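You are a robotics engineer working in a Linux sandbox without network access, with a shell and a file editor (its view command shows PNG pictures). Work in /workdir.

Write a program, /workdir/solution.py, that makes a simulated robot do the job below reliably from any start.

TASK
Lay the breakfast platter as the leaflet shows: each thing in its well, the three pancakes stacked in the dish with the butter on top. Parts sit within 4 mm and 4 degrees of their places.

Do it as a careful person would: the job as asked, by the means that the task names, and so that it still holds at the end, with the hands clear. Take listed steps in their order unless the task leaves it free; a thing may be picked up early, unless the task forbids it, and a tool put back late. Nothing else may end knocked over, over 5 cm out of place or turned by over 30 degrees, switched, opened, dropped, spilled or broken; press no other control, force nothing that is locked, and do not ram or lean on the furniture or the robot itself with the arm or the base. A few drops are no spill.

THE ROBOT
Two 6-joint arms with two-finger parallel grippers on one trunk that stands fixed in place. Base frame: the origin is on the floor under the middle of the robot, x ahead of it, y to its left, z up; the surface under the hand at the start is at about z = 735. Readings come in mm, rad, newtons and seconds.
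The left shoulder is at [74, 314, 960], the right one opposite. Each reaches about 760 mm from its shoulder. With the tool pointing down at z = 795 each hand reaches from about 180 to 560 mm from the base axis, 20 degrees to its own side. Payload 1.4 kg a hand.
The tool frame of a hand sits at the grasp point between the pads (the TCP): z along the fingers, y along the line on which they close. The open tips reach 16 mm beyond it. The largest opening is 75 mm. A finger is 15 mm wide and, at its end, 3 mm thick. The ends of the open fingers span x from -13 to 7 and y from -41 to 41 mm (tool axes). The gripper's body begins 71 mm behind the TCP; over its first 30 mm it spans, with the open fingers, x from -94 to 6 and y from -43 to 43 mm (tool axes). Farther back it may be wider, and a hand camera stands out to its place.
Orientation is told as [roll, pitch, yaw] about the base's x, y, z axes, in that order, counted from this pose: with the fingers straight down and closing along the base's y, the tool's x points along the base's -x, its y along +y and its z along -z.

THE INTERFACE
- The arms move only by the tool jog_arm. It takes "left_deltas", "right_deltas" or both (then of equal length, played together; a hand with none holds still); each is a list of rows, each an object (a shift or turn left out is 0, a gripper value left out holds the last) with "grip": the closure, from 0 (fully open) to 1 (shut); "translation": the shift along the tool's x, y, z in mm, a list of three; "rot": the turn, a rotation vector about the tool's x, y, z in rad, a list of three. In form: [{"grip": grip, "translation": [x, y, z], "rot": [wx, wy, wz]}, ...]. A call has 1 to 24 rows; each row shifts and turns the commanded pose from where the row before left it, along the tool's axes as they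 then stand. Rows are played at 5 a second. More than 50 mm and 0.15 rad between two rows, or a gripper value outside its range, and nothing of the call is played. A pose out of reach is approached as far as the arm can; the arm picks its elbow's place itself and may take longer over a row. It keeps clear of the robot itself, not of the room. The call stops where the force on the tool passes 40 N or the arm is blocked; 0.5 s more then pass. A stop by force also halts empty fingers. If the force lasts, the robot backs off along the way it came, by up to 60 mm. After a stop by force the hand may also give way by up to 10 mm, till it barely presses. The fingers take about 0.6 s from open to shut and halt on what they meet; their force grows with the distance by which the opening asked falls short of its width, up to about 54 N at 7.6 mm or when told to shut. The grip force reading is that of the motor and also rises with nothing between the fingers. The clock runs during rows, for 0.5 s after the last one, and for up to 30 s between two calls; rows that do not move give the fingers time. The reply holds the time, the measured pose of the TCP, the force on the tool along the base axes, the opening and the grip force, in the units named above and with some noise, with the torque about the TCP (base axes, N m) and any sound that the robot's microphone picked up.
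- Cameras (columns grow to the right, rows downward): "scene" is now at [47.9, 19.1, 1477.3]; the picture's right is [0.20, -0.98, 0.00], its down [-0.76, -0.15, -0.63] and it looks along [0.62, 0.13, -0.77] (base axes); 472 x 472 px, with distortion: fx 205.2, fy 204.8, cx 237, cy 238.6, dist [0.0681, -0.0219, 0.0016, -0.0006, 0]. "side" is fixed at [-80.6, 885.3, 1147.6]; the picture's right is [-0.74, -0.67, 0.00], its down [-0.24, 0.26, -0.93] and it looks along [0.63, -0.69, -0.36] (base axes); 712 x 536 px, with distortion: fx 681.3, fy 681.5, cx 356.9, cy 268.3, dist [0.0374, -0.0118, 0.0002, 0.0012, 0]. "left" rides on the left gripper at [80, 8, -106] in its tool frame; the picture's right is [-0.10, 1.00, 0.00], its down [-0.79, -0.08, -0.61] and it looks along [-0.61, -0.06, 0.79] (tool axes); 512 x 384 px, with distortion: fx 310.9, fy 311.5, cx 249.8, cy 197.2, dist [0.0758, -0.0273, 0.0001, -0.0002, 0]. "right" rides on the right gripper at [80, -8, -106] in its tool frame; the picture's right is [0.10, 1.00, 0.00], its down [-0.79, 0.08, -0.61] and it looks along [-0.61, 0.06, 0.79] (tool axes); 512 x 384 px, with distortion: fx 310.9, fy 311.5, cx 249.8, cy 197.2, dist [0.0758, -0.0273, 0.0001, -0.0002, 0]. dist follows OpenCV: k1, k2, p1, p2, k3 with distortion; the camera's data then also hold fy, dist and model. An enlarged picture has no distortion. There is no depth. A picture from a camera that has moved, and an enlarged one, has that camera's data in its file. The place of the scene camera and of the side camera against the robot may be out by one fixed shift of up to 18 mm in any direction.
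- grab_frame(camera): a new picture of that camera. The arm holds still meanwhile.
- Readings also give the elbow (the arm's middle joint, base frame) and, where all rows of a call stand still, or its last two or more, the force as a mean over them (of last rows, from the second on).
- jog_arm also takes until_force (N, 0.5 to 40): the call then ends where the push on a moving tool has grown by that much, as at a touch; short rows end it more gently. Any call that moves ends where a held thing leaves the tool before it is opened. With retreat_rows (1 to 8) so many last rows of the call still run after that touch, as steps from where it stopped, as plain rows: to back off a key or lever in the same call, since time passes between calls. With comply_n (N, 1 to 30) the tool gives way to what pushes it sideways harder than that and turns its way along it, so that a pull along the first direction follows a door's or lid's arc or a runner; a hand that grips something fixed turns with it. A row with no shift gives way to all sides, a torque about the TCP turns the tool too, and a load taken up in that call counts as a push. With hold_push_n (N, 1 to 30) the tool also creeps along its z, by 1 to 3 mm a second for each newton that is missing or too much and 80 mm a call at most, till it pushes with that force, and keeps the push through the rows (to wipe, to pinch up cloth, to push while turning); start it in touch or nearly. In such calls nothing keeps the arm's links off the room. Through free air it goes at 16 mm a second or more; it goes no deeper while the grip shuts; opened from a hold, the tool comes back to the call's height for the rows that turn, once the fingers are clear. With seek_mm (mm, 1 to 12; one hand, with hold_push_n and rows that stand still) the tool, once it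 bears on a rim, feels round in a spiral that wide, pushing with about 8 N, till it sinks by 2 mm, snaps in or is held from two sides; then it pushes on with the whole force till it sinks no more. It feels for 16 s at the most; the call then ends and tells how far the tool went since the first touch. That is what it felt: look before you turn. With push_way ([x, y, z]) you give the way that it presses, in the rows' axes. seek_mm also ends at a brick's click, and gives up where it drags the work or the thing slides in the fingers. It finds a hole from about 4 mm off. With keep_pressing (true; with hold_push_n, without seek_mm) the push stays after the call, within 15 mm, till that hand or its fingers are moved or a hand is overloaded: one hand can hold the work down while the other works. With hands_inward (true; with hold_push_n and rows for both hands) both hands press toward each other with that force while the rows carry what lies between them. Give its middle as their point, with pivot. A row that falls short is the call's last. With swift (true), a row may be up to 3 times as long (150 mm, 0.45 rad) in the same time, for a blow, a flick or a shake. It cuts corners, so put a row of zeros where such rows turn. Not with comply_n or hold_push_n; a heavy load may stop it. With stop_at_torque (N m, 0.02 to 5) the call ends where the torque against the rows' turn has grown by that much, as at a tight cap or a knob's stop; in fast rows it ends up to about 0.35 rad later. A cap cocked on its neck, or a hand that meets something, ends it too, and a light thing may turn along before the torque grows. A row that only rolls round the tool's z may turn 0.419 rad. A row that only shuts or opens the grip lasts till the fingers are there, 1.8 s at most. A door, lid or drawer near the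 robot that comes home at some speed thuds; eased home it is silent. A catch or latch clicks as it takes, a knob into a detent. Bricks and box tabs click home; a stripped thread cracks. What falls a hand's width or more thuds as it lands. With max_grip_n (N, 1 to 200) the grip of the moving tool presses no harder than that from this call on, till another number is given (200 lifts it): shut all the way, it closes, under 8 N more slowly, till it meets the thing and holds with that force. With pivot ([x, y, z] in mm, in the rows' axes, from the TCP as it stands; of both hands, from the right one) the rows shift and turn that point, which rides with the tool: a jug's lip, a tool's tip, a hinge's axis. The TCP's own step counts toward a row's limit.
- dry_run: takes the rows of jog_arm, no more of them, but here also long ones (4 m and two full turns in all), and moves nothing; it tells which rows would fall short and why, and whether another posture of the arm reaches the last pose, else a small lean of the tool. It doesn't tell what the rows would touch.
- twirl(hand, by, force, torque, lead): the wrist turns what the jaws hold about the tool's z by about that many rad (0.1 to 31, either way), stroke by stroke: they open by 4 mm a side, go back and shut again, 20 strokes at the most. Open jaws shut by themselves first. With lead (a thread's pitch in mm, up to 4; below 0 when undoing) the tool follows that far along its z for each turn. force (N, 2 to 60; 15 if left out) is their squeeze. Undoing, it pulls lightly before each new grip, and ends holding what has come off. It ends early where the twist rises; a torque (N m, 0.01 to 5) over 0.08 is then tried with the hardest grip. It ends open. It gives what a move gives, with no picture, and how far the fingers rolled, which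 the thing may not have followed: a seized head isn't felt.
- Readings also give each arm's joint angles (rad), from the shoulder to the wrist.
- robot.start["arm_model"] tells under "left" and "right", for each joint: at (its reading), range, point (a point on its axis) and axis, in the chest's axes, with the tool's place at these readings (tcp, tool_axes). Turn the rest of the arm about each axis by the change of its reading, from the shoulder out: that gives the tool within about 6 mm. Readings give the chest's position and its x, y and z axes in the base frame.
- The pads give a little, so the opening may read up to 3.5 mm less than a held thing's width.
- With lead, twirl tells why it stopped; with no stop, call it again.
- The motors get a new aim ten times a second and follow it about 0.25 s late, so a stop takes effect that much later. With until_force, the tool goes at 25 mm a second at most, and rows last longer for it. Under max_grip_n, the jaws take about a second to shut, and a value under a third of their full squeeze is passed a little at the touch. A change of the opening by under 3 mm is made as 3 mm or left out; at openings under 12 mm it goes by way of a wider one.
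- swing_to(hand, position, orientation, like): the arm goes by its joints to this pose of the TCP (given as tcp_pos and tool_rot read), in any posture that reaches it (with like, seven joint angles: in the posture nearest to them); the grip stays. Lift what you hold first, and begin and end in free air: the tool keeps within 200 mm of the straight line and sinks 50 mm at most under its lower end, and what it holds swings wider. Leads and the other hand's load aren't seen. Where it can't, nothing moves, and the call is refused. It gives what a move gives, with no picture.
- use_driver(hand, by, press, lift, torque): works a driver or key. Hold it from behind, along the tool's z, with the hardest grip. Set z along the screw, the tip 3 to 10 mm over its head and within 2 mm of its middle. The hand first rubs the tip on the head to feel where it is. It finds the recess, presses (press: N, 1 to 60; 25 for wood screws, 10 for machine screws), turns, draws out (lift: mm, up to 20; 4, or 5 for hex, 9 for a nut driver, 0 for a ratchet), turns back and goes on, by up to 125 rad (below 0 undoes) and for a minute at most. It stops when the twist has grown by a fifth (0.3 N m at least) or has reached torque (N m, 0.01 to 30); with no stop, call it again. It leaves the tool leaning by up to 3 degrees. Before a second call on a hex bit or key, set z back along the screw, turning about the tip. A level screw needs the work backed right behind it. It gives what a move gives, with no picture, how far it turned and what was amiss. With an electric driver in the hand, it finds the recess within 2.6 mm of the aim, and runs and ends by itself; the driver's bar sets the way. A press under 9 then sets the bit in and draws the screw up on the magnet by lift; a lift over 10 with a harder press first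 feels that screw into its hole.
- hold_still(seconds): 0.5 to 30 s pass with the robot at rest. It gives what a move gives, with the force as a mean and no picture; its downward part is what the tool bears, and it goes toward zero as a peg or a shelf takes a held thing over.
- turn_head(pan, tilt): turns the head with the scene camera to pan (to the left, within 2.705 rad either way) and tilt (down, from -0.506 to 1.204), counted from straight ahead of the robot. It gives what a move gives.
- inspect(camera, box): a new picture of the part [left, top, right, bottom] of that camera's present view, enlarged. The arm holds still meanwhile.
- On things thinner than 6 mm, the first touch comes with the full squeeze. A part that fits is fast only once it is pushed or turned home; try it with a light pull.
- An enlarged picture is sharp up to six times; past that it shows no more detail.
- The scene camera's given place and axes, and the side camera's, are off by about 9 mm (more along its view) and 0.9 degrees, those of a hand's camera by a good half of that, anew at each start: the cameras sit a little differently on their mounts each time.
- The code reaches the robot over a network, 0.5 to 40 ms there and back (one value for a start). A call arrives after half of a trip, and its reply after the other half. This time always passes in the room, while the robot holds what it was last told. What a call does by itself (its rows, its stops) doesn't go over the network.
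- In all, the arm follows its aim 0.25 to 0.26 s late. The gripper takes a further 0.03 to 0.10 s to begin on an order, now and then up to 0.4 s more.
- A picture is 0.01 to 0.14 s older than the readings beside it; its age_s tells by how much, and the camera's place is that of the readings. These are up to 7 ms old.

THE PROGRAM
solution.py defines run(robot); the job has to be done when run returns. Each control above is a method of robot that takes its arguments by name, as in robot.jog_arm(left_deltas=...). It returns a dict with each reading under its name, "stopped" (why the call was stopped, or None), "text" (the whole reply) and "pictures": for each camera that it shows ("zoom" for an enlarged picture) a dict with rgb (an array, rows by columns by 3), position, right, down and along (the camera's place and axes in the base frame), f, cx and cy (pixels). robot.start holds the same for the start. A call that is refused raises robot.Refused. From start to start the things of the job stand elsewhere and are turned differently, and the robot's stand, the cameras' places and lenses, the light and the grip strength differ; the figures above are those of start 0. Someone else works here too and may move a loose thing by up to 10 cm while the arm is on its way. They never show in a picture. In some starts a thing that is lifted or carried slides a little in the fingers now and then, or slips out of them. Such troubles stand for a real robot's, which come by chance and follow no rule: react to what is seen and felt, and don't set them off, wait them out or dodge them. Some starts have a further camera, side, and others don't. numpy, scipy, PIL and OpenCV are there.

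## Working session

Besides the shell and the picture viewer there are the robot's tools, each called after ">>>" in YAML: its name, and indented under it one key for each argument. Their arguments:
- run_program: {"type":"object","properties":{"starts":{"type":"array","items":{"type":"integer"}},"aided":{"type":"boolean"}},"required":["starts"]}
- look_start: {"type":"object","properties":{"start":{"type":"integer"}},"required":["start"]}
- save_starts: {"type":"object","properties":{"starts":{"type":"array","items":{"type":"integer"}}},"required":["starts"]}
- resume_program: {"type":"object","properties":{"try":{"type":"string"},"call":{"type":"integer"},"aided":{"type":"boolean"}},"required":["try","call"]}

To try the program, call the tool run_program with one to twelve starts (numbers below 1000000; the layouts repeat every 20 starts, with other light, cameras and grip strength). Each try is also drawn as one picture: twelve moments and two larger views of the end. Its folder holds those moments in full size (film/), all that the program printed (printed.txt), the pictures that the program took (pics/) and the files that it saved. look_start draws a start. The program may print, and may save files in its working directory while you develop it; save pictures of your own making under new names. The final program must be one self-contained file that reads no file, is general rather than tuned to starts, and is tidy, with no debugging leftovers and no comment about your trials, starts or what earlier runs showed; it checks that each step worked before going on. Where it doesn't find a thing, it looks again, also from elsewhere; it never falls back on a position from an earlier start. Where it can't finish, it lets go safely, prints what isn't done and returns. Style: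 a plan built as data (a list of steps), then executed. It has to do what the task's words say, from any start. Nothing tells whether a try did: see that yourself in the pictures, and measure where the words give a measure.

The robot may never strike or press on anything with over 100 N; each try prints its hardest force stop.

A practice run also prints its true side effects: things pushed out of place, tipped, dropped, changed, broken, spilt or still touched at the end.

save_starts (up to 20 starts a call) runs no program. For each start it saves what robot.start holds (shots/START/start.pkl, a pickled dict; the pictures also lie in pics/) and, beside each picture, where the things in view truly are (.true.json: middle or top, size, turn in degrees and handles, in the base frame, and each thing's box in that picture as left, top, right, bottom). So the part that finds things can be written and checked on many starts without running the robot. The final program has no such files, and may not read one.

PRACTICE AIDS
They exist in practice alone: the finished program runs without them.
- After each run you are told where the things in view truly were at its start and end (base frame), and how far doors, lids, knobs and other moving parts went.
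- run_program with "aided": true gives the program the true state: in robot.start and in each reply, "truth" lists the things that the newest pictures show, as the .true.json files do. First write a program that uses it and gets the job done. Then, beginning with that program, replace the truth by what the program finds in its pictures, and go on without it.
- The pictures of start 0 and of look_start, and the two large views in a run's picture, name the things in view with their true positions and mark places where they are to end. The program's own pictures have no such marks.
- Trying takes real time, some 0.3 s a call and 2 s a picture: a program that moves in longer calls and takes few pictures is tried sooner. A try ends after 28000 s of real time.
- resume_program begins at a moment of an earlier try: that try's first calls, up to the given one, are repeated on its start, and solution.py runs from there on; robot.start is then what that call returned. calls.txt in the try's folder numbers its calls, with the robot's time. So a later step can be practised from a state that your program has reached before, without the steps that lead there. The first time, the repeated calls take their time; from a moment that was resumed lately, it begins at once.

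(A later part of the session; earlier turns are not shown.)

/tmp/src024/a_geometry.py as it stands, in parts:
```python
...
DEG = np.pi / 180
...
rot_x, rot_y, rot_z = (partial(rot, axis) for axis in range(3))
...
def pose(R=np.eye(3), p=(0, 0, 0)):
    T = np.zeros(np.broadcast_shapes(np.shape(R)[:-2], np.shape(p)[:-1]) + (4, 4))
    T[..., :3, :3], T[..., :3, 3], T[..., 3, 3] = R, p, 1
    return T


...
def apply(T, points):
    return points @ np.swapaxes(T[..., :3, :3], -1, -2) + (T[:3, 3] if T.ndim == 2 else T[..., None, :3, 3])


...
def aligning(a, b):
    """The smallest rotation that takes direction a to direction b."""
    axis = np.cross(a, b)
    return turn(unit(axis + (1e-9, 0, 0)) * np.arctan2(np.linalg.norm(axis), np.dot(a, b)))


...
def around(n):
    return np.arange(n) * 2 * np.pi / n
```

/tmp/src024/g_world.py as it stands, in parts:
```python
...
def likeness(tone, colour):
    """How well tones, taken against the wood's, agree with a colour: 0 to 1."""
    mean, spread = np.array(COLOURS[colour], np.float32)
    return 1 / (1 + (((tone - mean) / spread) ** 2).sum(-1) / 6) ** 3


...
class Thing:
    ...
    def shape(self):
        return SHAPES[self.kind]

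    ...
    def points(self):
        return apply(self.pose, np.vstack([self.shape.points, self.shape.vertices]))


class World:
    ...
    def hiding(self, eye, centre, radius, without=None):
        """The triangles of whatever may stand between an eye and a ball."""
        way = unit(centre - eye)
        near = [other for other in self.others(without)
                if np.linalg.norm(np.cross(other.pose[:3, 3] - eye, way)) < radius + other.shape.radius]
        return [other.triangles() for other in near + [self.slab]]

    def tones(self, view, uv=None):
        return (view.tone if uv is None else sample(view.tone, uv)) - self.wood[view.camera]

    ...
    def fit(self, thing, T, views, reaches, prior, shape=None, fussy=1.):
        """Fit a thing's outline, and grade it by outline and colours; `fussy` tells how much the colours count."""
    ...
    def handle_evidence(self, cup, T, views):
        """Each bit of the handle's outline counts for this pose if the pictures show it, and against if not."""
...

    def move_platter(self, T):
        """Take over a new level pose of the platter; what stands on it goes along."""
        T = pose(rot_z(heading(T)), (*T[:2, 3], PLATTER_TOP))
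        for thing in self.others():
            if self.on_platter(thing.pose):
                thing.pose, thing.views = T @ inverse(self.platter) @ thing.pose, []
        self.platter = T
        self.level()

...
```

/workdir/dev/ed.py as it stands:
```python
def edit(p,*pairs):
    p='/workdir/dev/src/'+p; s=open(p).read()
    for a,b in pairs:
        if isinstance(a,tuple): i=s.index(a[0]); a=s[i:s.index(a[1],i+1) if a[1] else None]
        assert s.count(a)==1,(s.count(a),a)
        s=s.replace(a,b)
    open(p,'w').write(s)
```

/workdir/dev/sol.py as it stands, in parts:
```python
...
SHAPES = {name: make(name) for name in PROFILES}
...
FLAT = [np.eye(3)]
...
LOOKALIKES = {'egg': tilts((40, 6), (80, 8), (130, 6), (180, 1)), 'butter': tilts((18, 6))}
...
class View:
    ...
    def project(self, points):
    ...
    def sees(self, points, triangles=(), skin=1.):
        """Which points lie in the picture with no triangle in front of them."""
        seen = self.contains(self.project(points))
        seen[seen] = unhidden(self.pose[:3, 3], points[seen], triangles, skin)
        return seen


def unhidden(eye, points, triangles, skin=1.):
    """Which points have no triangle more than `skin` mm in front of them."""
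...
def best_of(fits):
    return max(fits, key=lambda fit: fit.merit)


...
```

```bash
cd /workdir/dev; cat src/b_shapes.py src/c_parts.py src/d_vision.py
```

```text
# ---------------------------------------------------------------- shapes of the things

def lathe(profile, sides=40):
    """Rings and their colours for a turned part; profile rows are (radius, z, colour up to the next row)."""
    a = around(sides)
    return ([np.c_[r * np.cos(a), r * np.sin(a), z + 0 * a] for r, z, _ in profile], [row[2] for row in profile])


def bar(x0, x1, width, z0, z1, colour, bevel=0., y=0.):
    """Rings for a bar along x with rounded edges."""
    a = np.repeat(around(4), 3) + np.tile([0, np.pi / 4, np.pi / 2], 4)
    corner = np.sign(np.repeat(np.c_[np.cos(around(4) + .8), np.sin(around(4) + .8)], 3, 0))
    half, bevel = np.array([width, z1 - z0]) / 2, max(bevel, .05)

    def ring(x, radius, scale=1):
        return np.c_[x + 0 * a, (corner * (half - bevel) + radius * np.c_[np.cos(a), np.sin(a)]) * scale + (y, (z0 + z1) / 2)]
    rings = [ring(x0, 0, 0), ring(x0, .01), ring(x0 + .3 * bevel, .7 * bevel), ring(x0 + bevel, bevel),
             ring(x1 - bevel, bevel), ring(x1 - .3 * bevel, .7 * bevel), ring(x1, .01), ring(x1, 0, 0)]
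    return rings, [colour] * 8


def ellipsoid(centre, radii, colour):
    rings, colours = lathe([(np.sin(a), -np.cos(a), colour) for a in np.linspace(0, np.pi, 9)], 20)
    return [ring * radii + centre for ring in rings], colours


def tube(path, radius, colour):
    """Rings for a round rod along a path of (x, z) points."""
    path = np.insert(np.array(path, float), 1, 0, axis=1)
    normals = np.cross((0, 1, 0), unit(np.gradient(path, axis=0)))
    a = around(8)[:, None]
    return [p + radius * (np.cos(a) * n + np.sin(a) * (0, 1, 0)) for p, n in zip(path, normals)], [colour] * len(path)


class Shape:
    """A coloured triangle mesh with its origin half way up, and the edges that show in a picture."""

    def __init__(self, *parts, creases=()):
        vertices, faces, colours = [], [], []
        for rings, ring_colours in parts:
            n, first = len(rings[0]), len(vertices)
            vertices += list(np.vstack(rings))
            for i, colour in enumerate(ring_colours[:-1]):
                for j in range(n):
                    a, b = first + i * n + j, first + i * n + (j + 1) % n
                    faces += [(a, b, b + n), (a, b + n, a + n)]
                    colours += [colour] * 2
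        V = np.array(vertices)
        self.height = np.ptp(V[:, 2])
        self.vertices = V = V - UP * (V[:, 2].min() + self.height / 2)
        self.radius = np.linalg.norm(V, axis=1).max()
        faces = np.array(faces)
        normals = np.cross(V[faces[:, 1]] - V[faces[:, 0]], V[faces[:, 2]] - V[faces[:, 0]])
        area = np.linalg.norm(normals, axis=1) / 2
        real = area > 1e-7
        self.faces, self.normals, self.colours, area = faces[real], unit(normals[real]), np.array(colours)[real], area[real]
        sides = {}
        for f, face in enumerate(self.faces.tolist()):
            for k in range(3):
                sides.setdefault(tuple(sorted((face[k], face[k - 1]))), []).append(f)
        table = np.array([edge + tuple(pair) for edge, pair in sides.items() if len(pair) == 2])
        self.edges, self.beside = table[:, :2], table[:, 2:]
        ring_of = self.edges // len(parts[0][0][0])
        self.creased = (ring_of[:, 0] == ring_of[:, 1]) & np.isin(ring_of[:, 0], creases)
        count = int(min(area.sum(), 40000))
        picked = np.searchsorted(np.cumsum(area), (np.arange(count) + .5) * area.sum() / count)
        rng = np.random.default_rng(0)
        self.point_face = picked = rng.permutation(picked)
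        self.points = np.einsum('nk,nkd->nd', rng.dirichlet((1, 1, 1), count), V[self.faces[picked]])

    def squeezed(self, direction, factor):
        """A copy that is scaled along one direction."""
        S, shape = np.eye(3) + (factor - 1) * np.outer(direction, direction), copy.copy(self)
        shape.vertices, shape.points, shape.normals = self.vertices @ S, self.points @ S, unit(self.normals @ np.linalg.inv(S))
        return shape


PROFILES = {
    'dish': [(0, 0, 'blue'), (54, 0, 'blue'), (54, 4.2, 'blue'), (64, 7.8, 'blue'), (66.1, 26, 'blue'), (64.8, 27, 'blue'), (62.5, 26, 'blue'), (60.6, 9.9, 'blue'), (53, 6, 'blue'), (0, 6, '')],
    'pancake': [(0, 0, 'crust'), (25.1, 0, 'crumb'), (27.6, 2.8, 'crumb'), (28.2, 7, 'crumb'), (28, 17, 'crumb'), (26.9, 21.5, 'crumb'), (25.6, 24, 'crust'), (0, 24, '')],
    'egg cup': [(0, 0, 'white'), (20, 0, 'white'), (20, 4.4, 'white'), (10.6, 10, 'white'), (10, 15.6, 'white'), (17.1, 25, 'white'), (21.1, 36.8, 'white'), (20, 38, 'white'), (17.8, 38, 'white'), (14, 26.5, 'white'), (0, 22, '')],
    'egg': [(21 * np.sin(a) * (1 + .21 * np.cos(a) - .03 * np.cos(a) ** 3), 27.1 * (1 - np.cos(a)), 'shell') for a in np.linspace(0, np.pi, 19)],
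    'cup': [(0, 0, 'blue'), (23.8, 0, 'blue'), (24, 4, 'blue'), (27.8, 9.9, 'blue'), (29.5, 57.8, 'blue'), (28.4, 58.8, 'blue'), (26.9, 57.8, 'blue'), (25, 9, 'blue'), (0, 9, '')],
    'cruet': [(0, 0, 'amber'), (20, 0, 'amber'), (20.9, 1, 'amber'), (20.8, 43.7, 'amber'), (17.9, 53, 'amber'), (13.7, 57.7, 'amber'), (8.7, 62.1, 'amber'), (8.8, 75.8, 'amber'), (9.9, 78, 'amber'), (7.1, 78, 'cork'), (8.6, 90, 'cork'), (0, 90, '')],
    'pot': [(0, 0, 'white'), (22, 0, 'white'), (23, 1.4, 'white'), (22.9, 39.9, 'white'), (19.4, 39.7, 'white'), (19.5, 29.8, 'jam'), (0, 29.8, '')],
    'lid': [(0, 0, 'white'), (17.7, 0, 'white'), (18, 6, 'white'), (24, 6, 'white'), (24.1, 8.8, 'white'), (5.4, 13.5, 'red'), (6.9, 19.6, 'red'), (7.4, 24.3, 'red'), (4.2, 27, 'red'), (0, 27, '')],
    'napkin': [(0, 0, 'red'), (15.45, 0, 'red'), (15.45, 55.4, 'band'), (16.3, 55.7, 'band'), (16.3, 74.3, 'band'), (15.45, 74.6, 'red'), (15.45, 130, 'red'), (0, 130, '')],
    'ring': [(0, 0, 'green'), (15, 0, 'green'), (18, 14, 'green'), (15.5, 14, 'green'), (13, 3, 'green'), (0, 3, '')],
}
CREASES = {'dish': (4, 6, 7), 'pancake': (1, 6), 'egg cup': (8, 9), 'cup': (4, 6), 'pot': (3, 4, 5), 'napkin': (3, 4), 'cruet': (9,), 'ring': (3,)}
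EXTRA = {'cup': [tube([(29, 48.7), (38, 48.8), (44.1, 46.1), (45.9, 39.1), (45, 29.2), (41.7, 23.9), (35.9, 22), (28, 19.9)], 2.9, 'blue')]}
def make(name, profile=None):
    return Shape(lathe(profile or PROFILES[name]), *EXTRA.get(name, ()), creases=CREASES.get(name, ()))
SHAPES = {name: make(name) for name in PROFILES}
SHAPES['bare cup'] = Shape(lathe(PROFILES['cup']), creases=CREASES['cup'])
SHAPES['butter'] = Shape(bar(-11.1, 11.1, 22.2, 0, 15.2, 'butter', 1.5))
HANDLE = bar(-75.5, 8, 19.2, 0, 15.8, 'handle', 3.3), bar(8, 32, 5.6, 6.4, 9.4, 'steel')
SHAPES['fork'] = Shape(*HANDLE, bar(32.2, 44.2, 19.4, 6.4, 9.4, 'steel'), *[bar(44.2, 76, 2.8, 6.4, 9.4, 'steel', y=y) for y in (-8.3, -2.75, 2.75, 8.3)])
SHAPES['spoon'] = Shape(*HANDLE, ellipsoid((53.1, 0, 9), (23.1, 14.1, 4.8), 'steel'))

# Lightness, pinkness and yellowness against those of the platter's wood, and how much each varies.
COLOURS = {
    'wood': ((-.05, 0, -.01), (.3, .035, .08)), 'green': ((.19, -.16, -.35), (.35, .035, .05)),
    'amber': ((-.45, .01, .26), (.3, .08, .2)), 'band': ((.2, .01, -.35), (.25, .04, .05)),
    'blue': ((-.25, -.04, -.7), (.6, .06, .12)), 'butter': ((.28, -.15, -.09), (.3, .045, .1)),
    'cork': ((.14, -.045, -.1), (.3, .035, .07)), 'crumb': ((.1, -.08, -.13), (.28, .05, .1)),
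    'crust': ((-.09, .07, .155), (.2, .05, .09)), 'handle': ((-.47, .09, -.22), (.25, .04, .07)),
    'jam': ((-.85, .6, -.11), (.35, .22, .13)), 'red': ((-.32, .41, -.13), (.28, .14, .13)),
    'shell': ((0, .015, .015), (.28, .03, .08)), 'steel': ((.2, .02, -.455), (.45, .035, .07)),
    'white': ((.28, .02, -.45), (.3, .035, .06)),
}


def tilts(*rings):
    """Rotations that lean the z axis; each ring is (degrees, number of directions)."""
    return [turn(deg * DEG * np.array([np.cos(a), np.sin(a), 0])) for deg, n in rings for a in around(n)]


def spun(rotations, n, period=2 * np.pi):
    return [rot_z(a) @ R for a in np.arange(n) * period / n for R in rotations]


STANDING, TOPPLED = tilts((0, 1), (20, 6)), tilts((45, 8), (70, 12), (95, 14), (120, 10), (155, 6), (180, 1))
FLAT = [np.eye(3)]
ROLLED = [rot_x(a) for a in around(4)[1:]]
# Turns about a thing's own axes that change its outline little, and the faces that it can rest on.
LOOKALIKES = {'egg': tilts((40, 6), (80, 8), (130, 6), (180, 1)), 'butter': tilts((18, 6))}
BOXES = ('butter', 'fork', 'spoon')
# For each kind: the colour that it is sought by, its likely attitudes, and the less likely ones.
LOOKS = {
    'dish': ('blue', STANDING, tilts((180, 1), (40, 8))),
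    'cup': ('blue', spun(FLAT, 18), spun([R @ rot_z(a) for R in (rot_x(.35), rot_x(np.pi / 2)) for a in around(6)], 10)),
    'napkin': ('red', spun([rot_y(np.pi / 2)], 24, np.pi), spun([rot_y(1.35)], 36) + FLAT),
    'pot': ('jam', STANDING, TOPPLED),
    'lid': ('red', STANDING, TOPPLED),
    'egg cup': ('white', STANDING, TOPPLED),
    'pancake': ('crust', STANDING, tilts((45, 8), (90, 12))),
    'butter': ('butter', spun(FLAT, 6, np.pi / 2), [T @ R for T in tilts((25, 6)) for R in spun(FLAT, 4, np.pi / 2)] + spun([rot_x(np.pi / 2)], 8, np.pi)),
    'spoon': ('handle', spun(FLAT, 48), spun(ROLLED[:1], 48)),
    'fork': ('handle', spun(FLAT, 48), spun(ROLLED[:1], 48)),
    'cruet': ('amber', STANDING + tilts((90, 24)), tilts((45, 10), (75, 18))),
    'egg': ('shell', tilts((0, 1), (45, 5), (95, 8)), tilts((135, 5), (180, 1))),
}


# ---------------------------------------------------------------- pictures and outline fitting

TONE_AXES = np.array([[.3, .55, .15], [.7, -1.3, .6], [.5, .5, -1]], np.float32).T     # lightness, pinkness, yellowness
CONTRAST = np.array([1, 2, 1.8], np.float32)                                           # their weights in an edge
LIGHTER, STEELIER = np.array([(1, 0, 0), (.6, 1.4, -1.4)], np.float32)                 # two ways in which a tone can change


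def sample(image, uv):
    flat = uv.astype(np.float32).reshape(len(uv), -1, 2)
    values = cv2.remap(image, flat[..., 0], flat[..., 1], cv2.INTER_LINEAR, borderMode=cv2.BORDER_REPLICATE)
    return values.reshape(uv.shape[:-1] + image.shape[2:])


class View:
    """A picture with its lens. `told` is the camera's pose as read, `pose` the best estimate of it."""

    def __init__(self, picture, camera):
        self.camera, self.rgb = camera, picture['rgb']
        self.focal = np.array([picture['f'], picture.get('fy', picture['f'])], float)
        self.centre = np.array([picture['cx'], picture['cy']], float)
        self.lens = np.array(picture['dist'], float) if picture.get('dist') is not None else None
        self.size = np.array(self.rgb.shape[1::-1])
        u, _, vt = np.linalg.svd(np.stack([picture['right'], picture['down'], picture['along']], 1))
        self.told = self.pose = pose(u @ vt, picture['position'])
        self.slack = 1.         # how far the whole view may be off
        self.blockers = []      # triangles that hide what lies behind them
        self.taken = None       # pixels whose edges belong to something else
        log = np.log(cv2.GaussianBlur(self.rgb.astype(np.float32), (0, 0), .7) + 10)
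        self.tone = log @ TONE_AXES

    def project(self, points):
        d = (points - self.pose[:3, 3]) @ self.pose[:3, :3]
        x = np.clip(d[..., :2] / np.maximum(d[..., 2:], 1e-3), -3, 3)
        if self.lens is not None:
            k1, k2, p1, p2 = self.lens[:4]
            a, b = x[..., 0], x[..., 1]
            r2 = np.minimum(a * a + b * b, 2.5)
            g = 1 + k1 * r2 + k2 * r2 * r2
            x = np.stack([a * g + 2 * p1 * a * b + p2 * (r2 + 2 * a * a), b * g + p1 * (r2 + 2 * b * b) + 2 * p2 * a * b], -1)
        return x * self.focal + self.centre

    def rays(self, uv):
        x = (np.asarray(uv, float) - self.centre) / self.focal
        if self.lens is not None:
            x = cv2.undistortPoints(x.reshape(-1, 1, 2), np.eye(3), self.lens).reshape(x.shape)
        return np.concatenate([x, np.ones(x.shape[:-1] + (1,))], -1) @ self.pose[:3, :3].T

    def on_plane(self, uv, z):
        d = self.rays(uv)
        return self.pose[:3, 3] + d * (z - self.pose[2, 3]) / np.minimum(d[..., 2:], -1e-3)

    def mm_per_pixel(self, points):
        return np.maximum((points - self.pose[:3, 3]) @ self.pose[:3, 2], 20) / self.focal[0]

    def contains(self, uv, margin=3):
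        return ((uv > margin) & (uv < self.size - 1 - margin)).all(-1)

    def sees(self, points, triangles=(), skin=1.):
        """Which points lie in the picture with no triangle in front of them."""
        seen = self.contains(self.project(points))
        seen[seen] = unhidden(self.pose[:3, 3], points[seen], triangles, skin)
        return seen


def unhidden(eye, points, triangles, skin=1.):
    """Which points have no triangle more than `skin` mm in front of them."""
    seen, d = np.ones(len(points), bool), (points - eye).astype(np.float32)
    reach = 1 - skin / np.linalg.norm(d, axis=1, keepdims=True)
    for corners in triangles:
        a, b, c = (corners - eye).astype(np.float32).transpose(1, 0, 2)
        ab, bc, ca = np.cross(a, b), np.cross(b, c), np.cross(c, a)
        volume = (a * bc).sum(1)
        front, todo = volume < 0, np.flatnonzero(seen)
        u, v, w = d[todo] @ ab[front].T, d[todo] @ bc[front].T, d[todo] @ ca[front].T
        seen[todo] = ~((u <= 0) & (v <= 0) & (w <= 0) & ((u + v + w) * reach[todo] < volume[front])).any(1)
    return seen


def outline(shape, T, view, hiding=(), count=160):
    """Points on the shape's visible edges, their directions, their keys (see find_edges), and the share of all that is in sight."""
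    eye = apply(inverse(T), view.pose[:3, 3])
    facing = (((eye - shape.vertices[shape.faces[:, 0]]) * shape.normals).sum(1) > 0)[shape.beside]
    chosen = np.flatnonzero((facing[:, 0] != facing[:, 1]) | (shape.creased & facing[:, 0]))
    a, b = shape.vertices[shape.edges[chosen]].transpose(1, 0, 2)
    length = np.linalg.norm(np.cross(b - a, unit(a - eye)), axis=1)
    run = np.cumsum(length)
    at = (np.arange(count) + .5) * run[-1] / count
    k = np.searchsorted(run, at)
    t, face = (run[k] - at) / length[k], shape.beside[chosen[k], 0]
    points, along = apply(T, b[k] + t[:, None] * (a - b)[k]), unit((b - a)[k]) @ T[:3, :3].T
    across = unit(np.cross(along, points - view.pose[:3, 3]))
    inward = np.sign(((apply(T, shape.vertices[shape.faces[face]].mean(1)) - points) * across).sum(1))
    keys = np.outer(inward * (shape.colours[face] == 'steel'), STEELIER)
    own = [apply(T, shape.vertices)[shape.faces]]
    seen = view.sees(points + .1 * across, own, 2.5) | view.sees(points - .1 * across, own, 2.5)
    in_picture = view.contains(view.project(points))
    whole = seen.sum() + .8 * (~in_picture).sum()
    seen[seen] = view.sees(points[seen], hiding)
    return points[seen], along[seen], keys[seen], seen.sum() / max(whole, 1)


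def find_edges(view, points, along, keys, reach):
    """Search across each model edge for the picture's edge, within about `reach` mm.

    Returns the direction of the search, how far the edge lies that way, and its clearness from 0 to 1.
    A key tells how the tone has to change in that direction; where it is zero, any change will do.
    """
    across = unit(np.cross(along, points - view.pose[:3, 3]))
    uv = view.project(points)
    step = view.project(points + .1 * across) - uv
    scale = np.linalg.norm(step, axis=1) / .1 + 1e-6
    tangent = unit(view.project(points + .1 * along) - uv)
    span = np.maximum(reach * scale, 1.5)
    pitch = np.maximum(span / 12, .5)
    s = np.arange(-16, 17) * pitch[:, None]
    line = uv[:, None] + s[..., None] * unit(step)[:, None]
    profile = sum(sample(view.tone, line + k * tangent[:, None]) for k in (-1.5, 0, 1.5)) / 3
    change, s, keyed = profile[:, 2:] - profile[:, :-2], s[:, 1:-1], keys.any(1)
    strength = np.where(keyed[:, None], (change * keys[:, None]).sum(-1), np.linalg.norm(change * CONTRAST, axis=-1))
    peak = np.pad((strength[:, 1:-1] >= strength[:, :-2]) & (strength[:, 1:-1] > strength[:, 2:]), ((0, 0), (1, 1)))
    merit = peak * np.sqrt(np.maximum(strength, 0)) * np.exp(-.5 * (s / span[:, None]) ** 2)
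    i, k = np.arange(len(uv)), np.clip(merit.argmax(1), 1, s.shape[1] - 2)
    a, b, c = strength[i, k - 1], strength[i, k], strength[i, k + 1]
    offset = s[i, k] + pitch * np.clip(.5 * (a - c) / np.minimum(a - 2 * b + c, -1e-6), -1, 1)
    uv = uv + offset[:, None] * unit(step)
    clear = np.clip((b - .012) / .04, 0, 1) * (merit.max(1) > 0) * view.contains(uv)
    if view.taken is not None:
        clear *= keyed | (sample(view.taken, uv) == 0)
    return across, offset / scale, clear


@dataclass
class Fit:
    pose: np.ndarray
    information: np.ndarray     # inverse covariance of a twist about the pose's origin
    match: list                 # for each view, the share of the edges in sight that were found
    sight: list                 # for each view, the share of the edges that are in sight
    closeness: float            # 1 if every edge lies exactly on the picture's
    grade: float = 0.           # of a thing: outline and colours together, 0 to 1

    @property
    def merit(self):
        return self.grade + .5 * self.closeness


def fit_edges(T, views, edges_of, reaches, prior=None):
    """Move T until the model's edges lie on those of the pictures.

    edges_of(T, view) gives (points, directions, keys, share in sight);
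    prior(T) gives weighted rows (A, b) of further equations A x = b for the twist x.
    """
    shifts = np.zeros((len(views), 3))
    for reach in reaches:
        about, terms, sight = T[:3, 3], [], []
        for view, shift in zip(views, shifts):
            points, along, keys, share = edges_of(shifted(T, shift), view)
            sight.append(share)
            if len(points) < 6:
                terms.append((np.zeros((1, 6)), np.zeros(1), np.zeros(1), np.ones(1)))
                continue
            across, offset, clear = find_edges(view, points, along, keys, reach)
            J = np.c_[across, np.cross(points - shift - about, across)]
            terms.append((J, offset + across @ shift, clear, view.mm_per_pixel(points)))
        A, b = prior(T) if prior else (np.zeros((0, 6)), np.zeros(0))
        x = np.zeros(6)
        for softness in (1, .5, .3, .3):
            H, g, parts = A.T @ A + np.diag([.003] * 3 + [4.] * 3), A.T @ b, []
            for view, shift, (J, offset, clear, pixel) in zip(views, shifts, terms):
                miss = (offset - J @ x - J[:, :3] @ shift) / (softness * reach + .3 * pixel)
                weighted = J.T * (clear / (1 + miss ** 2) ** 2 / (.3 + .1 * reach + pixel) ** 2)
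                Hv, gv = weighted @ J, weighted @ offset
                K = np.linalg.inv(Hv[:3, :3] + np.eye(3) / view.slack ** 2 * (len(views) > 1 or prior is not None or 1e6))
                H, g = H + Hv - Hv[:, :3] @ K @ Hv[:3], g + gv - Hv[:, :3] @ K @ gv[:3]
                parts.append((K, Hv, gv))
            x = np.linalg.solve(H, g)
            shifts = np.array([K @ (gv[:3] - Hv[:3] @ x) for K, Hv, gv in parts])
        T = twisted(T, x, about)
    misses = [(np.abs(offset - J @ x - J[:, :3] @ shift) / (.45 + .7 * pixel), clear)
              for shift, (J, offset, clear, pixel) in zip(shifts, terms)]
    closeness = np.mean([np.mean(clear / (1 + 16 * miss ** 2)) for miss, clear in misses])
    return Fit(T, H, [np.mean(clear * (miss < 1)) for miss, clear in misses], sight, closeness)


def best_of(fits):
    return max(fits, key=lambda fit: fit.merit)


def pull_toward(T, goal, mm, rad):
    """Equations that keep T near a goal."""
    weights = np.repeat([1 / mm, 1 / rad], 3)
    return np.diag(weights), weights * twist_between(T, goal, T[:3, 3])
```

```bash
cd /workdir/dev; sed -n 276,395p src/g_world.py; cat cu1.py; cat load.py
```

```text
        n = int(shape.radius * 1.6 + play)
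        patch = spot + np.insert(np.mgrid[-n:n + 1, -n:n + 1].transpose(1, 2, 0), 2, 0, axis=-1) @ frame.T
        tone = self.tones(view, view.project(patch))
        slope_a, slope_b = np.gradient(tone * CONTRAST, axis=(0, 1))
        energy = (slope_a ** 2 + slope_b ** 2).sum(-1)
        doubled = np.dstack([(slope_a ** 2 - slope_b ** 2).sum(-1), 2 * (slope_a * slope_b).sum(-1)]) / (energy + .002)[..., None]
        doubled = cv2.GaussianBlur(doubled, (0, 0), 1.5).reshape(-1, 2)
        names = sorted(set(shape.colours))
        likes = np.array([cv2.GaussianBlur(likeness(tone, c), (0, 0), 1).ravel() for c in names])
        steps = np.mgrid[-play:play + 1:2, -play:play + 1:2].reshape(2, -1).T
        own, colours = shape.points[:260], shape.colours[shape.point_face[:260]]

        def to_patch(points):
            d = (points - eye) @ frame
            return d[:, :2] / d[:, 2:] * distance

        def indices(points):
            ij = np.clip(np.round(to_patch(points)).astype(int) + n + steps[:, None], 0, 2 * n)
            return ij[..., 0] * (2 * n + 1) + ij[..., 1]

        def settle(T, through):
            """T slid along a camera ray until it rests."""
            for _ in range(2):
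                points = apply(T, own)
                T = shifted(T, -through / through[2] * (points[:, 2] - floor[cells(points)]).min())
            return T

        found = []
        for R in attitudes:
            key = own[(colours == LOOKS[thing.kind][0]) & (shape.normals[shape.point_face[:260]] @ R.T @ frame[:, 2] < 0)]
            T = settle(pose(R, spot - R @ (key.mean(0) if len(key) else np.zeros(3))), frame[:, 2])
            seen = view.sees(apply(T, own), [apply(T, shape.vertices)[shape.faces]])
            points, along = outline(shape, T, view, count=70)[:2]
            if seen.sum() < 10 or len(points) < 10:
                continue
            angle = 2 * np.arctan2(*(to_patch(points + along) - to_patch(points)).T[::-1])
            edge = -(doubled[indices(points)] * np.c_[np.cos(angle), np.sin(angle)]).sum(-1).mean(1)
            score = 2 * edge + likes[np.searchsorted(names, colours[seen]), indices(apply(T, own[seen]))].mean(1)
            step = frame[:, :2] @ steps[score.argmax()] * np.linalg.norm(T[:3, 3] - eye) / distance
            found.append((score.max(), settle(shifted(T, step), frame[:, 2])))
        return [T for _, T in sorted(found, key=lambda pair: -pair[0])[:count]]

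    def possible(self, thing, T, view):
        """Whether a thing can have a pose: not within the leaflet, nor where it was sought in vain."""
        points = apply(T, thing.shape.points[:200])
        under = cells(points)
        in_leaflet = (self.leaflet.reshape(-1)[under] > points[:, 2] + 10) & (self.ground.reshape(-1)[under] == TABLE)
        mirage = view.camera == 'scene' and any(np.linalg.norm(place - T[:3, 3]) < 11 for place in thing.mirages)
        return in_leaflet.mean() < .3 and not mirage

    def search(self, thing, view, near=None):
        """The best fit of a lost thing anywhere in a picture, or near a point; None if there is none."""
        best, merit, prior, reaches = None, -np.inf, self.resting(thing), (4, 3, 2, 1.5, 1)
        spots = self.candidates(thing, view, near)
        for attitudes, handicap in zip(LOOKS[thing.kind][1:], (0, .2)):
            for spot in spots:
                for T in self.guesses(thing, view, spot, attitudes):
                    fit = self.fit(thing, T, [view], reaches, prior)
                    if thing.kind in RIVALS and fit.grade > .4:
                        if self.fit(thing, fit.pose, [view], reaches[2:], prior, SHAPES[RIVALS[thing.kind]]).grade > fit.grade:
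                            continue
                    if fit.merit - handicap > merit and self.possible(thing, fit.pose, view):
                        best, merit = fit, fit.merit - handicap
                if best and best.grade > SURE:
                    break
            if best and best.grade > LIKELY:
                break
        return best

    def locate(self, thing, view):
        """The best fit where a thing is thought to be; failing that, leaning there; failing that, nearby."""
        T, prior, reaches = thing.pose, self.resting(thing), (6, 4, 3, 2, 1.5, 1)
        fit = self.fit(thing, T, [view], reaches, prior, fussy=.4)
        if self.near_seat(thing, T):
            fit = best_of([fit, self.fit_seated(thing, T, [view])])
        if fit.grade < LIKELY:
            foot = T[:3, 3] - thing.shape.height / 2 * UP
            leaning = [twisted(T, np.r_[2 * UP, turn_of(R)], foot) for R in tilts((9, 6))]
            fit = best_of([fit] + [self.fit(thing, T, [view], reaches, prior, fussy=.4) for T in leaning])
        other = self.search(thing, view, T[:3, 3]) if fit.grade < LIKELY else None
        return other if other is not None and other.grade > FOUND and other.merit > fit.merit + .1 else fit

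    def fit_seated(self, thing, T, views, off=np.eye(4)):
        """The best fit of a thing that has the height and the lean of its place, or of a pose that is off by so much."""
        seat, stiff = self.platter @ thing.seat @ off, 0 if thing.kind == 'egg' else 5 / DEG

        def prior(T):
            lean = np.cross(T[:3, :3] @ seat[2, :3], UP)
            return np.diag([0, 0, 2, stiff, stiff, 0]), np.r_[0, 0, 2 * (seat - T)[2, 3], stiff * lean]
        upright = aligning(T[:3, :3] @ seat[2, :3], UP) @ T[:3, :3]
        starts = (pose(upright, seat[:3, 3]), pose(upright if stiff else T[:3, :3], np.r_[T[:2, 3], seat[2, 3]]))
        return best_of(self.fit(thing, start, views, (3, 2, 1.5, 1, 1), prior, fussy=.4) for start in starts)

    def refine(self, thing, T, views):
        """The best fit to several pictures among the poses that look much like T."""
        fit = partial(self.fit, thing, views=views, prior=self.resting(thing), fussy=1. if thing.pose is None else .4)
        if thing.kind == 'cup':
            T = fit(T, reaches=(3, 2, 1.5), shape=SHAPES['bare cup']).pose
            T = max(T @ pose(rot_z(around(60))), key=lambda T: self.handle_evidence(thing, T, views))
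        starts = [T @ pose(R) for R in FLAT + LOOKALIKES.get(thing.kind, [])]
        rough = sorted((fit(start, reaches=(5, 3, 2)) for start in starts), key=lambda fit: -fit.merit)
        best = best_of(fit(start.pose, reaches=(2, 1.5, 1, 1)) for start in rough[:3])
        best.pose = usual_way_up(thing.kind, best.pose)
        if not self.near_seat(thing, best.pose):
            return best
        leans = best.pose[2, :3] @ thing.seat[2, :3] < np.cos(6 * DEG)
        options = [(best, .14 if leans else .35), (self.fit_seated(thing, best.pose, views), 0)]
        options += [(self.fit_seated(thing, best.pose, views, off), .15) for off in ON_SLOT_RIM if thing.kind in RIVALS]
        for o in options: log('  option', *o)
        return max(options, key=lambda option: option[0].merit - option[1])[0]

    def confirms(self, thing, view):
        """Whether a picture shows a thing just where it is thought to be, or hides that spot."""
        fit = self.fit(thing, thing.pose, [view], (4, 3, 2, 1.5, 1), lambda T: hold_level(T, thing.pose), fussy=.6)
        change = twist_between(thing.pose, fit.pose, thing.pose[:3, 3])
        log('confirm', thing, fit, change[:3], change[5] / DEG)
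        still = np.linalg.norm(change[:3]) < 2.5 and abs(change[5]) * thing.shape.radius < 3
        return fit.sight[0] < .3 or (fit.grade > FOUND and still)

    def handle_evidence(self, cup, T, views):
from load import *
from cmp import local_truth,truth_at
ims=[];labels=[]
for run in sys.argv[1:]:
    calls=data(run)[0][1]
    for i,f in sorted(states(run,'measure')+states(run,'measure_held'),key=lambda x:x[0]):
        job,a=f(); w=job.world; held=isinstance(a[0],Arm); thing=a[0].load if held else a[0]; view=a[1]
        if thing.kind!='cup': continue
        for v in thing.views: w.mark_wells(v)
        before=thing.pose
        try: (job.measure_held if held else job.measure)(*a)
        except Trouble as e: print(run,i,e); continue
        t=truth_at(calls,i,'blue coffee cup')[0]; P=truth_at(calls,i,'breakfast platter')[0]
        ty=t['yaw']-P['yaw']-90
        y=lambda T: np.degrees(wrap(heading(T)-heading(w.platter)-np.radians(ty)))
        print(run,i,'held' if held else 'meas','n%d'%len(thing.views),'true yaw %d tilt %d'%(ty,t['tilt']),'err before %.1f after %.1f'%(y(before),y(thing.pose)))
        if abs(y(thing.pose))>4 and len(ims)<20:
            Tt=thing.pose@pose(rot_z(-np.radians(y(thing.pose))))
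            ims.append(crop(view,[(thing.shape,Tt,(0,255,0)),(thing.shape,thing.pose,(255,0,0))],half=62,size=320)); labels.append(f'{run} {i} {"H" if held else ""}')
vis.sheet(ims,5,'cu1',labels=labels)
"""state(run, call, name) -> (job, args) as they were when that method was entered"""
import sys,pickle,glob,zlib,io,cv2,numpy as np,functools
sys.path.insert(0,'/workdir/dev')
import sol
from sol import *
import vis
np.set_printoptions(precision=2,suppress=True,linewidth=220)
def rundir(run): return glob.glob(f'/workdir/runs/{run}*' if '_' not in run else f'/workdir/runs/{run.replace("_","_start")}')[0]
@functools.lru_cache(4)
def data(run): d=rundir(run); return pickle.load(open(d+'/calls.pkl','rb')),pickle.load(open(d+'/snaps.pkl','rb'))
def pic(run,i):
    p=list(data(run)[0][1][i-1][2]['pictures'].values())[0]; return dict(p,rgb=cv2.imdecode(p['rgb'],1))
@functools.lru_cache(30)
def rawview(run,i,cam):
    if cam=='scene' : return mosaic([View(pic(run,j),'scene') for j in range(i-5,i+1)])
    return View(pic(run,i),cam)
def unpack(run,blob):
    import copy; seen={}
    class U(pickle.Unpickler):
        def persistent_load(s,p):
            if p[0]=='robot': return None
            if p[0]=='class': return getattr(sol,p[1])
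            if p[1] not in seen:
                v=copy.copy(rawview(run,p[2],p[3])); v.idx=p[2]; v.pose,v.slack,v.blockers=p[4:7]; seen[p[1]]=v
            return seen[p[1]]
    s,a,k=U(io.BytesIO(zlib.decompress(blob))).load(); return s,a
def state(run,call,name,nth=0): return unpack(run,[b for i,n,b in data(run)[1] if i==call and n==name][nth])
def states(run,name): return [(i,functools.partial(unpack,run,b)) for i,n,b in data(run)[1] if n==name]
def crop(view,items,centre=None,half=70,size=320,hiding=()):
    """enlarged crop with outlines: items = [(shape,T,colour)]"""
    c=items[0][1][:3,3] if centre is None else centre
    uv=view.project(c); r=half/view.mm_per_pixel(c); k=size/(2*r)
    im=cv2.warpAffine(np.ascontiguousarray(view.rgb).astype(np.uint8),np.array([[k,0,size/2-k*uv[0]],[0,k,size/2-k*uv[1]]]),(size,size),flags=cv2.INTER_CUBIC)
    for shape,T,col in items:
        pts=outline(shape,T,view,hiding or view.blockers,120)[0]
        for p in (view.project(pts)-uv)*k+size/2: cv2.circle(im,(int(p[0]*4),int(p[1]*4)),4,col,-1,cv2.LINE_AA,2)
    return im
def fmt(a):
    if isinstance(a,Thing): return a.kind
    if isinstance(a,Fit): return 'p%s z%s g%.2f m%s s%s c%.2f'%(a.pose[:3,3].round(1),a.pose[:3,2],a.grade,np.array(a.match),np.array(a.sight),a.closeness)
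    if isinstance(a,(float,np.floating)): return '%.2f'%a
    if isinstance(a,tuple): return ' '.join(map(fmt,a))
    return str(a)
def verbose(): sol.log=lambda *a: print(*map(fmt,a))
```

```bash
cd /workdir/dev; python - <<'EOF'
from ed import edit
edit('g_world.py',
(("    def handle_evidence(self, cup, T, views):","    def move_platter"),
'''    def turned_to_handle(self, cup, T, views):
        """A cup's pose, turned about its axis until its handle covers most blue beside its body."""
        angles = np.arange(-180, 180, 1.5) * DEG
        turned = T @ pose(rot_z(angles))
        loop = apply(turned, cup.shape.points[np.hypot(*cup.shape.points[:, :2].T) > 31][:60])
        evidence = .05 * np.exp(-(angles / .2) ** 2) * (cup.pose is not None)
        for view in views:
            eye, body = view.pose[:3, 3], apply(T, SHAPES['bare cup'].vertices * 1.04)[SHAPES['bare cup'].faces]
            beside = view.sees(loop, view.blockers + self.hiding(eye, T[:3, 3], cup.shape.radius, cup))
            beside[beside] = unhidden(eye, loop[beside], [body], -100)
            tone = self.tones(view, view.project(loop))
            blue = likeness(tone, 'blue')
            blue /= blue + sum(likeness(tone, colour) for colour in ('wood', 'green', 'white')) + .01
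            evidence += ((blue - .4) * beside).mean(1)
        return turned[cv2.GaussianBlur(evidence, (0, 0), 1).argmax()]

'''),
('''            T = fit(T, reaches=(3, 2, 1.5), shape=SHAPES['bare cup']).pose
            T = max(T @ pose(rot_z(around(60))), key=lambda T: self.handle_evidence(thing, T, views))
        starts = [T @ pose(R) for R in FLAT + LOOKALIKES.get(thing.kind, [])]
        rough = sorted((fit(start, reaches=(5, 3, 2)) for start in starts), key=lambda fit: -fit.merit)
        best = best_of(fit(start.pose, reaches=(2, 1.5, 1, 1)) for start in rough[:3])
''','''            body = fit(T, reaches=(5, 3, 2, 1.5), shape=SHAPES['bare cup']).pose
            known = (T if thing.pose is None else thing.pose)[:3, :3]
            starts = [self.turned_to_handle(thing, pose(aligning(known[:, 2], body[:3, 2]) @ known, body[:3, 3]), views)]
        else:
            rough = [fit(T @ pose(R), reaches=(5, 3, 2)) for R in FLAT + LOOKALIKES.get(thing.kind, [])]
            starts = [start.pose for start in sorted(rough, key=lambda fit: -fit.merit)[:3]]
        best = best_of(fit(start, reaches=(2, 1.5, 1, 1)) for start in starts)
'''))
EOF
bash build.sh; cat src/a_geometry.py | grep -n "def aligning" -A8; python cu1.py 024_0 024_2 024_4 024_5 024_7 024_9 024_13 024_15 2>&1 | awk '{print}' | cut -c1-90
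```

```text
89:def aligning(a, b):
90-    """The smallest rotation that takes direction a to direction b."""
91-    axis = np.cross(a, b)
92-    return turn(unit(axis + (1e-9, 0, 0)) * np.arctan2(np.linalg.norm(axis), np.dot(a, b)))
93-
94-
95-def angle_between(A, B):
96-    return np.arccos(np.clip(((A[..., :3, :3] * B[..., :3, :3]).sum((-1, -2)) - 1) / 2, -1, 1))
97-
024_0 339 meas n2 true yaw 1 tilt 0 err before -8.9 after 0.0
024_0 348 held n0 true yaw -90 tilt 1 err before 0.0 after 0.0
024_0 350 held n0 true yaw -90 tilt 0 err before -0.3 after -0.3
024_0 356 meas n1 true yaw -90 tilt 0 err before -0.4 after -1.6
024_0 359 meas n2 true yaw -90 tilt 0 err before -41.8 after -0.2
024_0 361 meas n3 true yaw -90 tilt 0 err before -30.5 after -0.1
024_0 372 held n0 true yaw -97 tilt 0 err before 7.7 after 7.6
024_0 374 held n0 true yaw -98 tilt 0 err before 8.2 after 8.2
024_0 382 meas n1 true yaw -98 tilt 0 err before 8.1 after 0.9
024_0 385 meas n2 true yaw -98 tilt 0 err before -14.2 after 0.5
024_0 388 meas n3 true yaw -98 tilt 0 err before -14.3 after 0.5
024_0 396 held n0 true yaw -82 tilt 0 err before -8.6 after -8.9
024_0 398 held n0 true yaw -82 tilt 0 err before -8.1 after -8.5
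024_0 405 meas n1 true yaw -82 tilt 0 err before -8.3 after -0.0
024_0 408 meas n2 true yaw -82 tilt 0 err before -0.0 after -0.1
024_0 411 meas n3 true yaw -82 tilt 0 err before -17.3 after 0.5
024_2 426 meas n2 true yaw 175 tilt 0 err before 7.9 after -0.6
024_2 437 held n0 true yaw -93 tilt 3 err before 2.8 after 1.4
024_2 446 meas n1 true yaw 171 tilt 0 err before 0.8 after -1.2
024_2 449 meas n2 true yaw 171 tilt 0 err before -1.2 after -1.3
024_2 452 meas n3 true yaw 171 tilt 0 err before -1.3 after -1.2
024_2 463 held n0 true yaw -88 tilt 1 err before -1.8 after -0.6
024_2 472 meas n1 true yaw 171 tilt 0 err before -0.2 after -0.3
024_2 475 meas n2 true yaw 171 tilt 0 err before -0.3 after -0.4
024_2 478 meas n3 true yaw 171 tilt 0 err before -0.4 after -0.1
024_2 487 held n0 true yaw -90 tilt 0 err before 0.0 after 0.4
024_2 489 held n0 true yaw -90 tilt 0 err before -0.1 after 0.1
024_2 496 meas n1 true yaw -90 tilt 0 err before 0.2 after -0.2
024_2 499 meas n2 true yaw -90 tilt 0 err before -0.2 after -0.2
024_2 502 meas n3 true yaw -90 tilt 0 err before -9.4 after -0.3
024_4 494 meas n2 true yaw -21 tilt 0 err before -0.5 after -0.4
024_4 509 held n0 true yaw -89 tilt 1 err before -0.9 after -0.8
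024_4 511 held n0 true yaw -90 tilt 0 err before -0.2 after -0.3
024_4 518 meas n1 true yaw -90 tilt 0 err before -0.4 after 0.8
024_4 521 meas n2 true yaw -90 tilt 0 err before 0.7 after -0.1
024_5 496 meas n2 true yaw -157 tilt 0 err before -0.2 after -0.4
024_5 506 held n0 true yaw -90 tilt 1 err before -0.4 after -0.4
024_5 508 held n0 true yaw -90 tilt 0 err before -0.1 after 0.1
024_5 515 meas n1 true yaw -90 tilt 0 err before -0.2 after -0.0
024_5 518 meas n2 true yaw -90 tilt 0 err before 0.0 after -0.0
024_5 521 meas n3 true yaw -90 tilt 0 err before -26.3 after 0.3
024_7 468 meas n2 true yaw -85 tilt 0 err before 0.9 after 0.5
024_7 481 held n0 true yaw -90 tilt 0 err before 0.1 after -0.3
024_7 483 held n0 true yaw -90 tilt 0 err before 0.1 after -0.1
024_7 494 meas n1 true yaw -90 tilt 0 err before -0.2 after -0.5
024_7 499 meas n2 true yaw -90 tilt 0 err before -0.5 after -0.7
024_7 503 meas n3 true yaw -90 tilt 0 err before -166.7 after -0.3
024_7 511 held n0 true yaw -79 tilt 8 err before -10.9 after -11.0
024_7 513 held n0 true yaw -79 tilt 3 err before -10.9 after -12.5
024_7 515 held n0 true yaw -79 tilt 13 err before -11.5 after -11.9
024_7 517 held n0 true yaw -78 tilt 2 err before -12.1 after -12.2
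024_7 554 held n0 true yaw -86 tilt 6 err before -12.9 after -12.4
024_7 578 meas n1 true yaw -136 tilt 84 err before 35.9 after -8.2
024_7 581 meas n1 true yaw -136 tilt 84 err before -47.9 after 128.0
024_7 584 meas n1 true yaw -136 tilt 84 err before 39.9 after -51.4
024_7 587 meas n1 true yaw -136 tilt 84 err before -40.7 after -136.5
024_7 589 meas n3 true yaw -136 tilt 84 err before 1.7 after 34.7
024_9 451 meas n2 true yaw -120 tilt 0 err before 0.2 after -0.4
024_9 461 held n0 true yaw -90 tilt 0 err before -0.1 after -0.3
024_9 463 held n0 true yaw -89 tilt 0 err before -1.1 after -1.0
024_9 471 meas n1 true yaw -89 tilt 0 err before -0.9 after -0.3
024_9 474 meas n2 true yaw -89 tilt 0 err before -0.4 after -0.4
024_13 514 meas n2 true yaw -117 tilt 0 err before 0.2 after -0.2
024_13 523 held n0 true yaw -90 tilt 0 err before -0.2 after -0.3
024_13 525 held n0 true yaw -90 tilt 0 err before 0.1 after 0.0
024_13 534 meas n1 true yaw -90 tilt 0 err before 0.1 after -0.2
024_13 537 meas n2 true yaw -90 tilt 0 err before -6.5 after 0.5
024_15 402 meas n2 true yaw -120 tilt 0 err before 0.4 after -0.1
024_15 417 held n0 true yaw -86 tilt 1 err before -4.0 after -3.7
024_15 419 held n0 true yaw -86 tilt 0 err before -4.3 after -4.0
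024_15 426 meas n1 true yaw -86 tilt 0 err before -3.9 after 0.3
024_15 429 meas n2 true yaw -86 tilt 0 err before -8.8 after 0.3
024_15 432 meas n3 true yaw -86 tilt 0 err before -9.3 after -0.1
024_15 440 held n0 true yaw -81 tilt 0 err before -9.2 after -9.1
024_15 442 held n0 true yaw -81 tilt 0 err before -9.0 after -9.0
024_15 451 meas n1 true yaw -80 tilt 0 err before -9.9 after -1.0
024_15 454 meas n2 true yaw -80 tilt 0 err before -1.0 after -1.0
024_15 457 meas n3 true yaw -80 tilt 0 err before -1.0 after -1.0
024_15 467 held n0 true yaw -89 tilt 0 err before -0.9 after -0.7
024_15 469 held n0 true yaw -90 tilt 0 err before -0.3 after -0.2
024_15 481 meas n1 true yaw -89 tilt 0 err before 0.0 after -0.3
024_15 484 meas n2 true yaw -89 tilt 0 err before 9.7 after -0.4
024_15 487 meas n3 true yaw -89 tilt 0 err before 9.6 after -0.3
```

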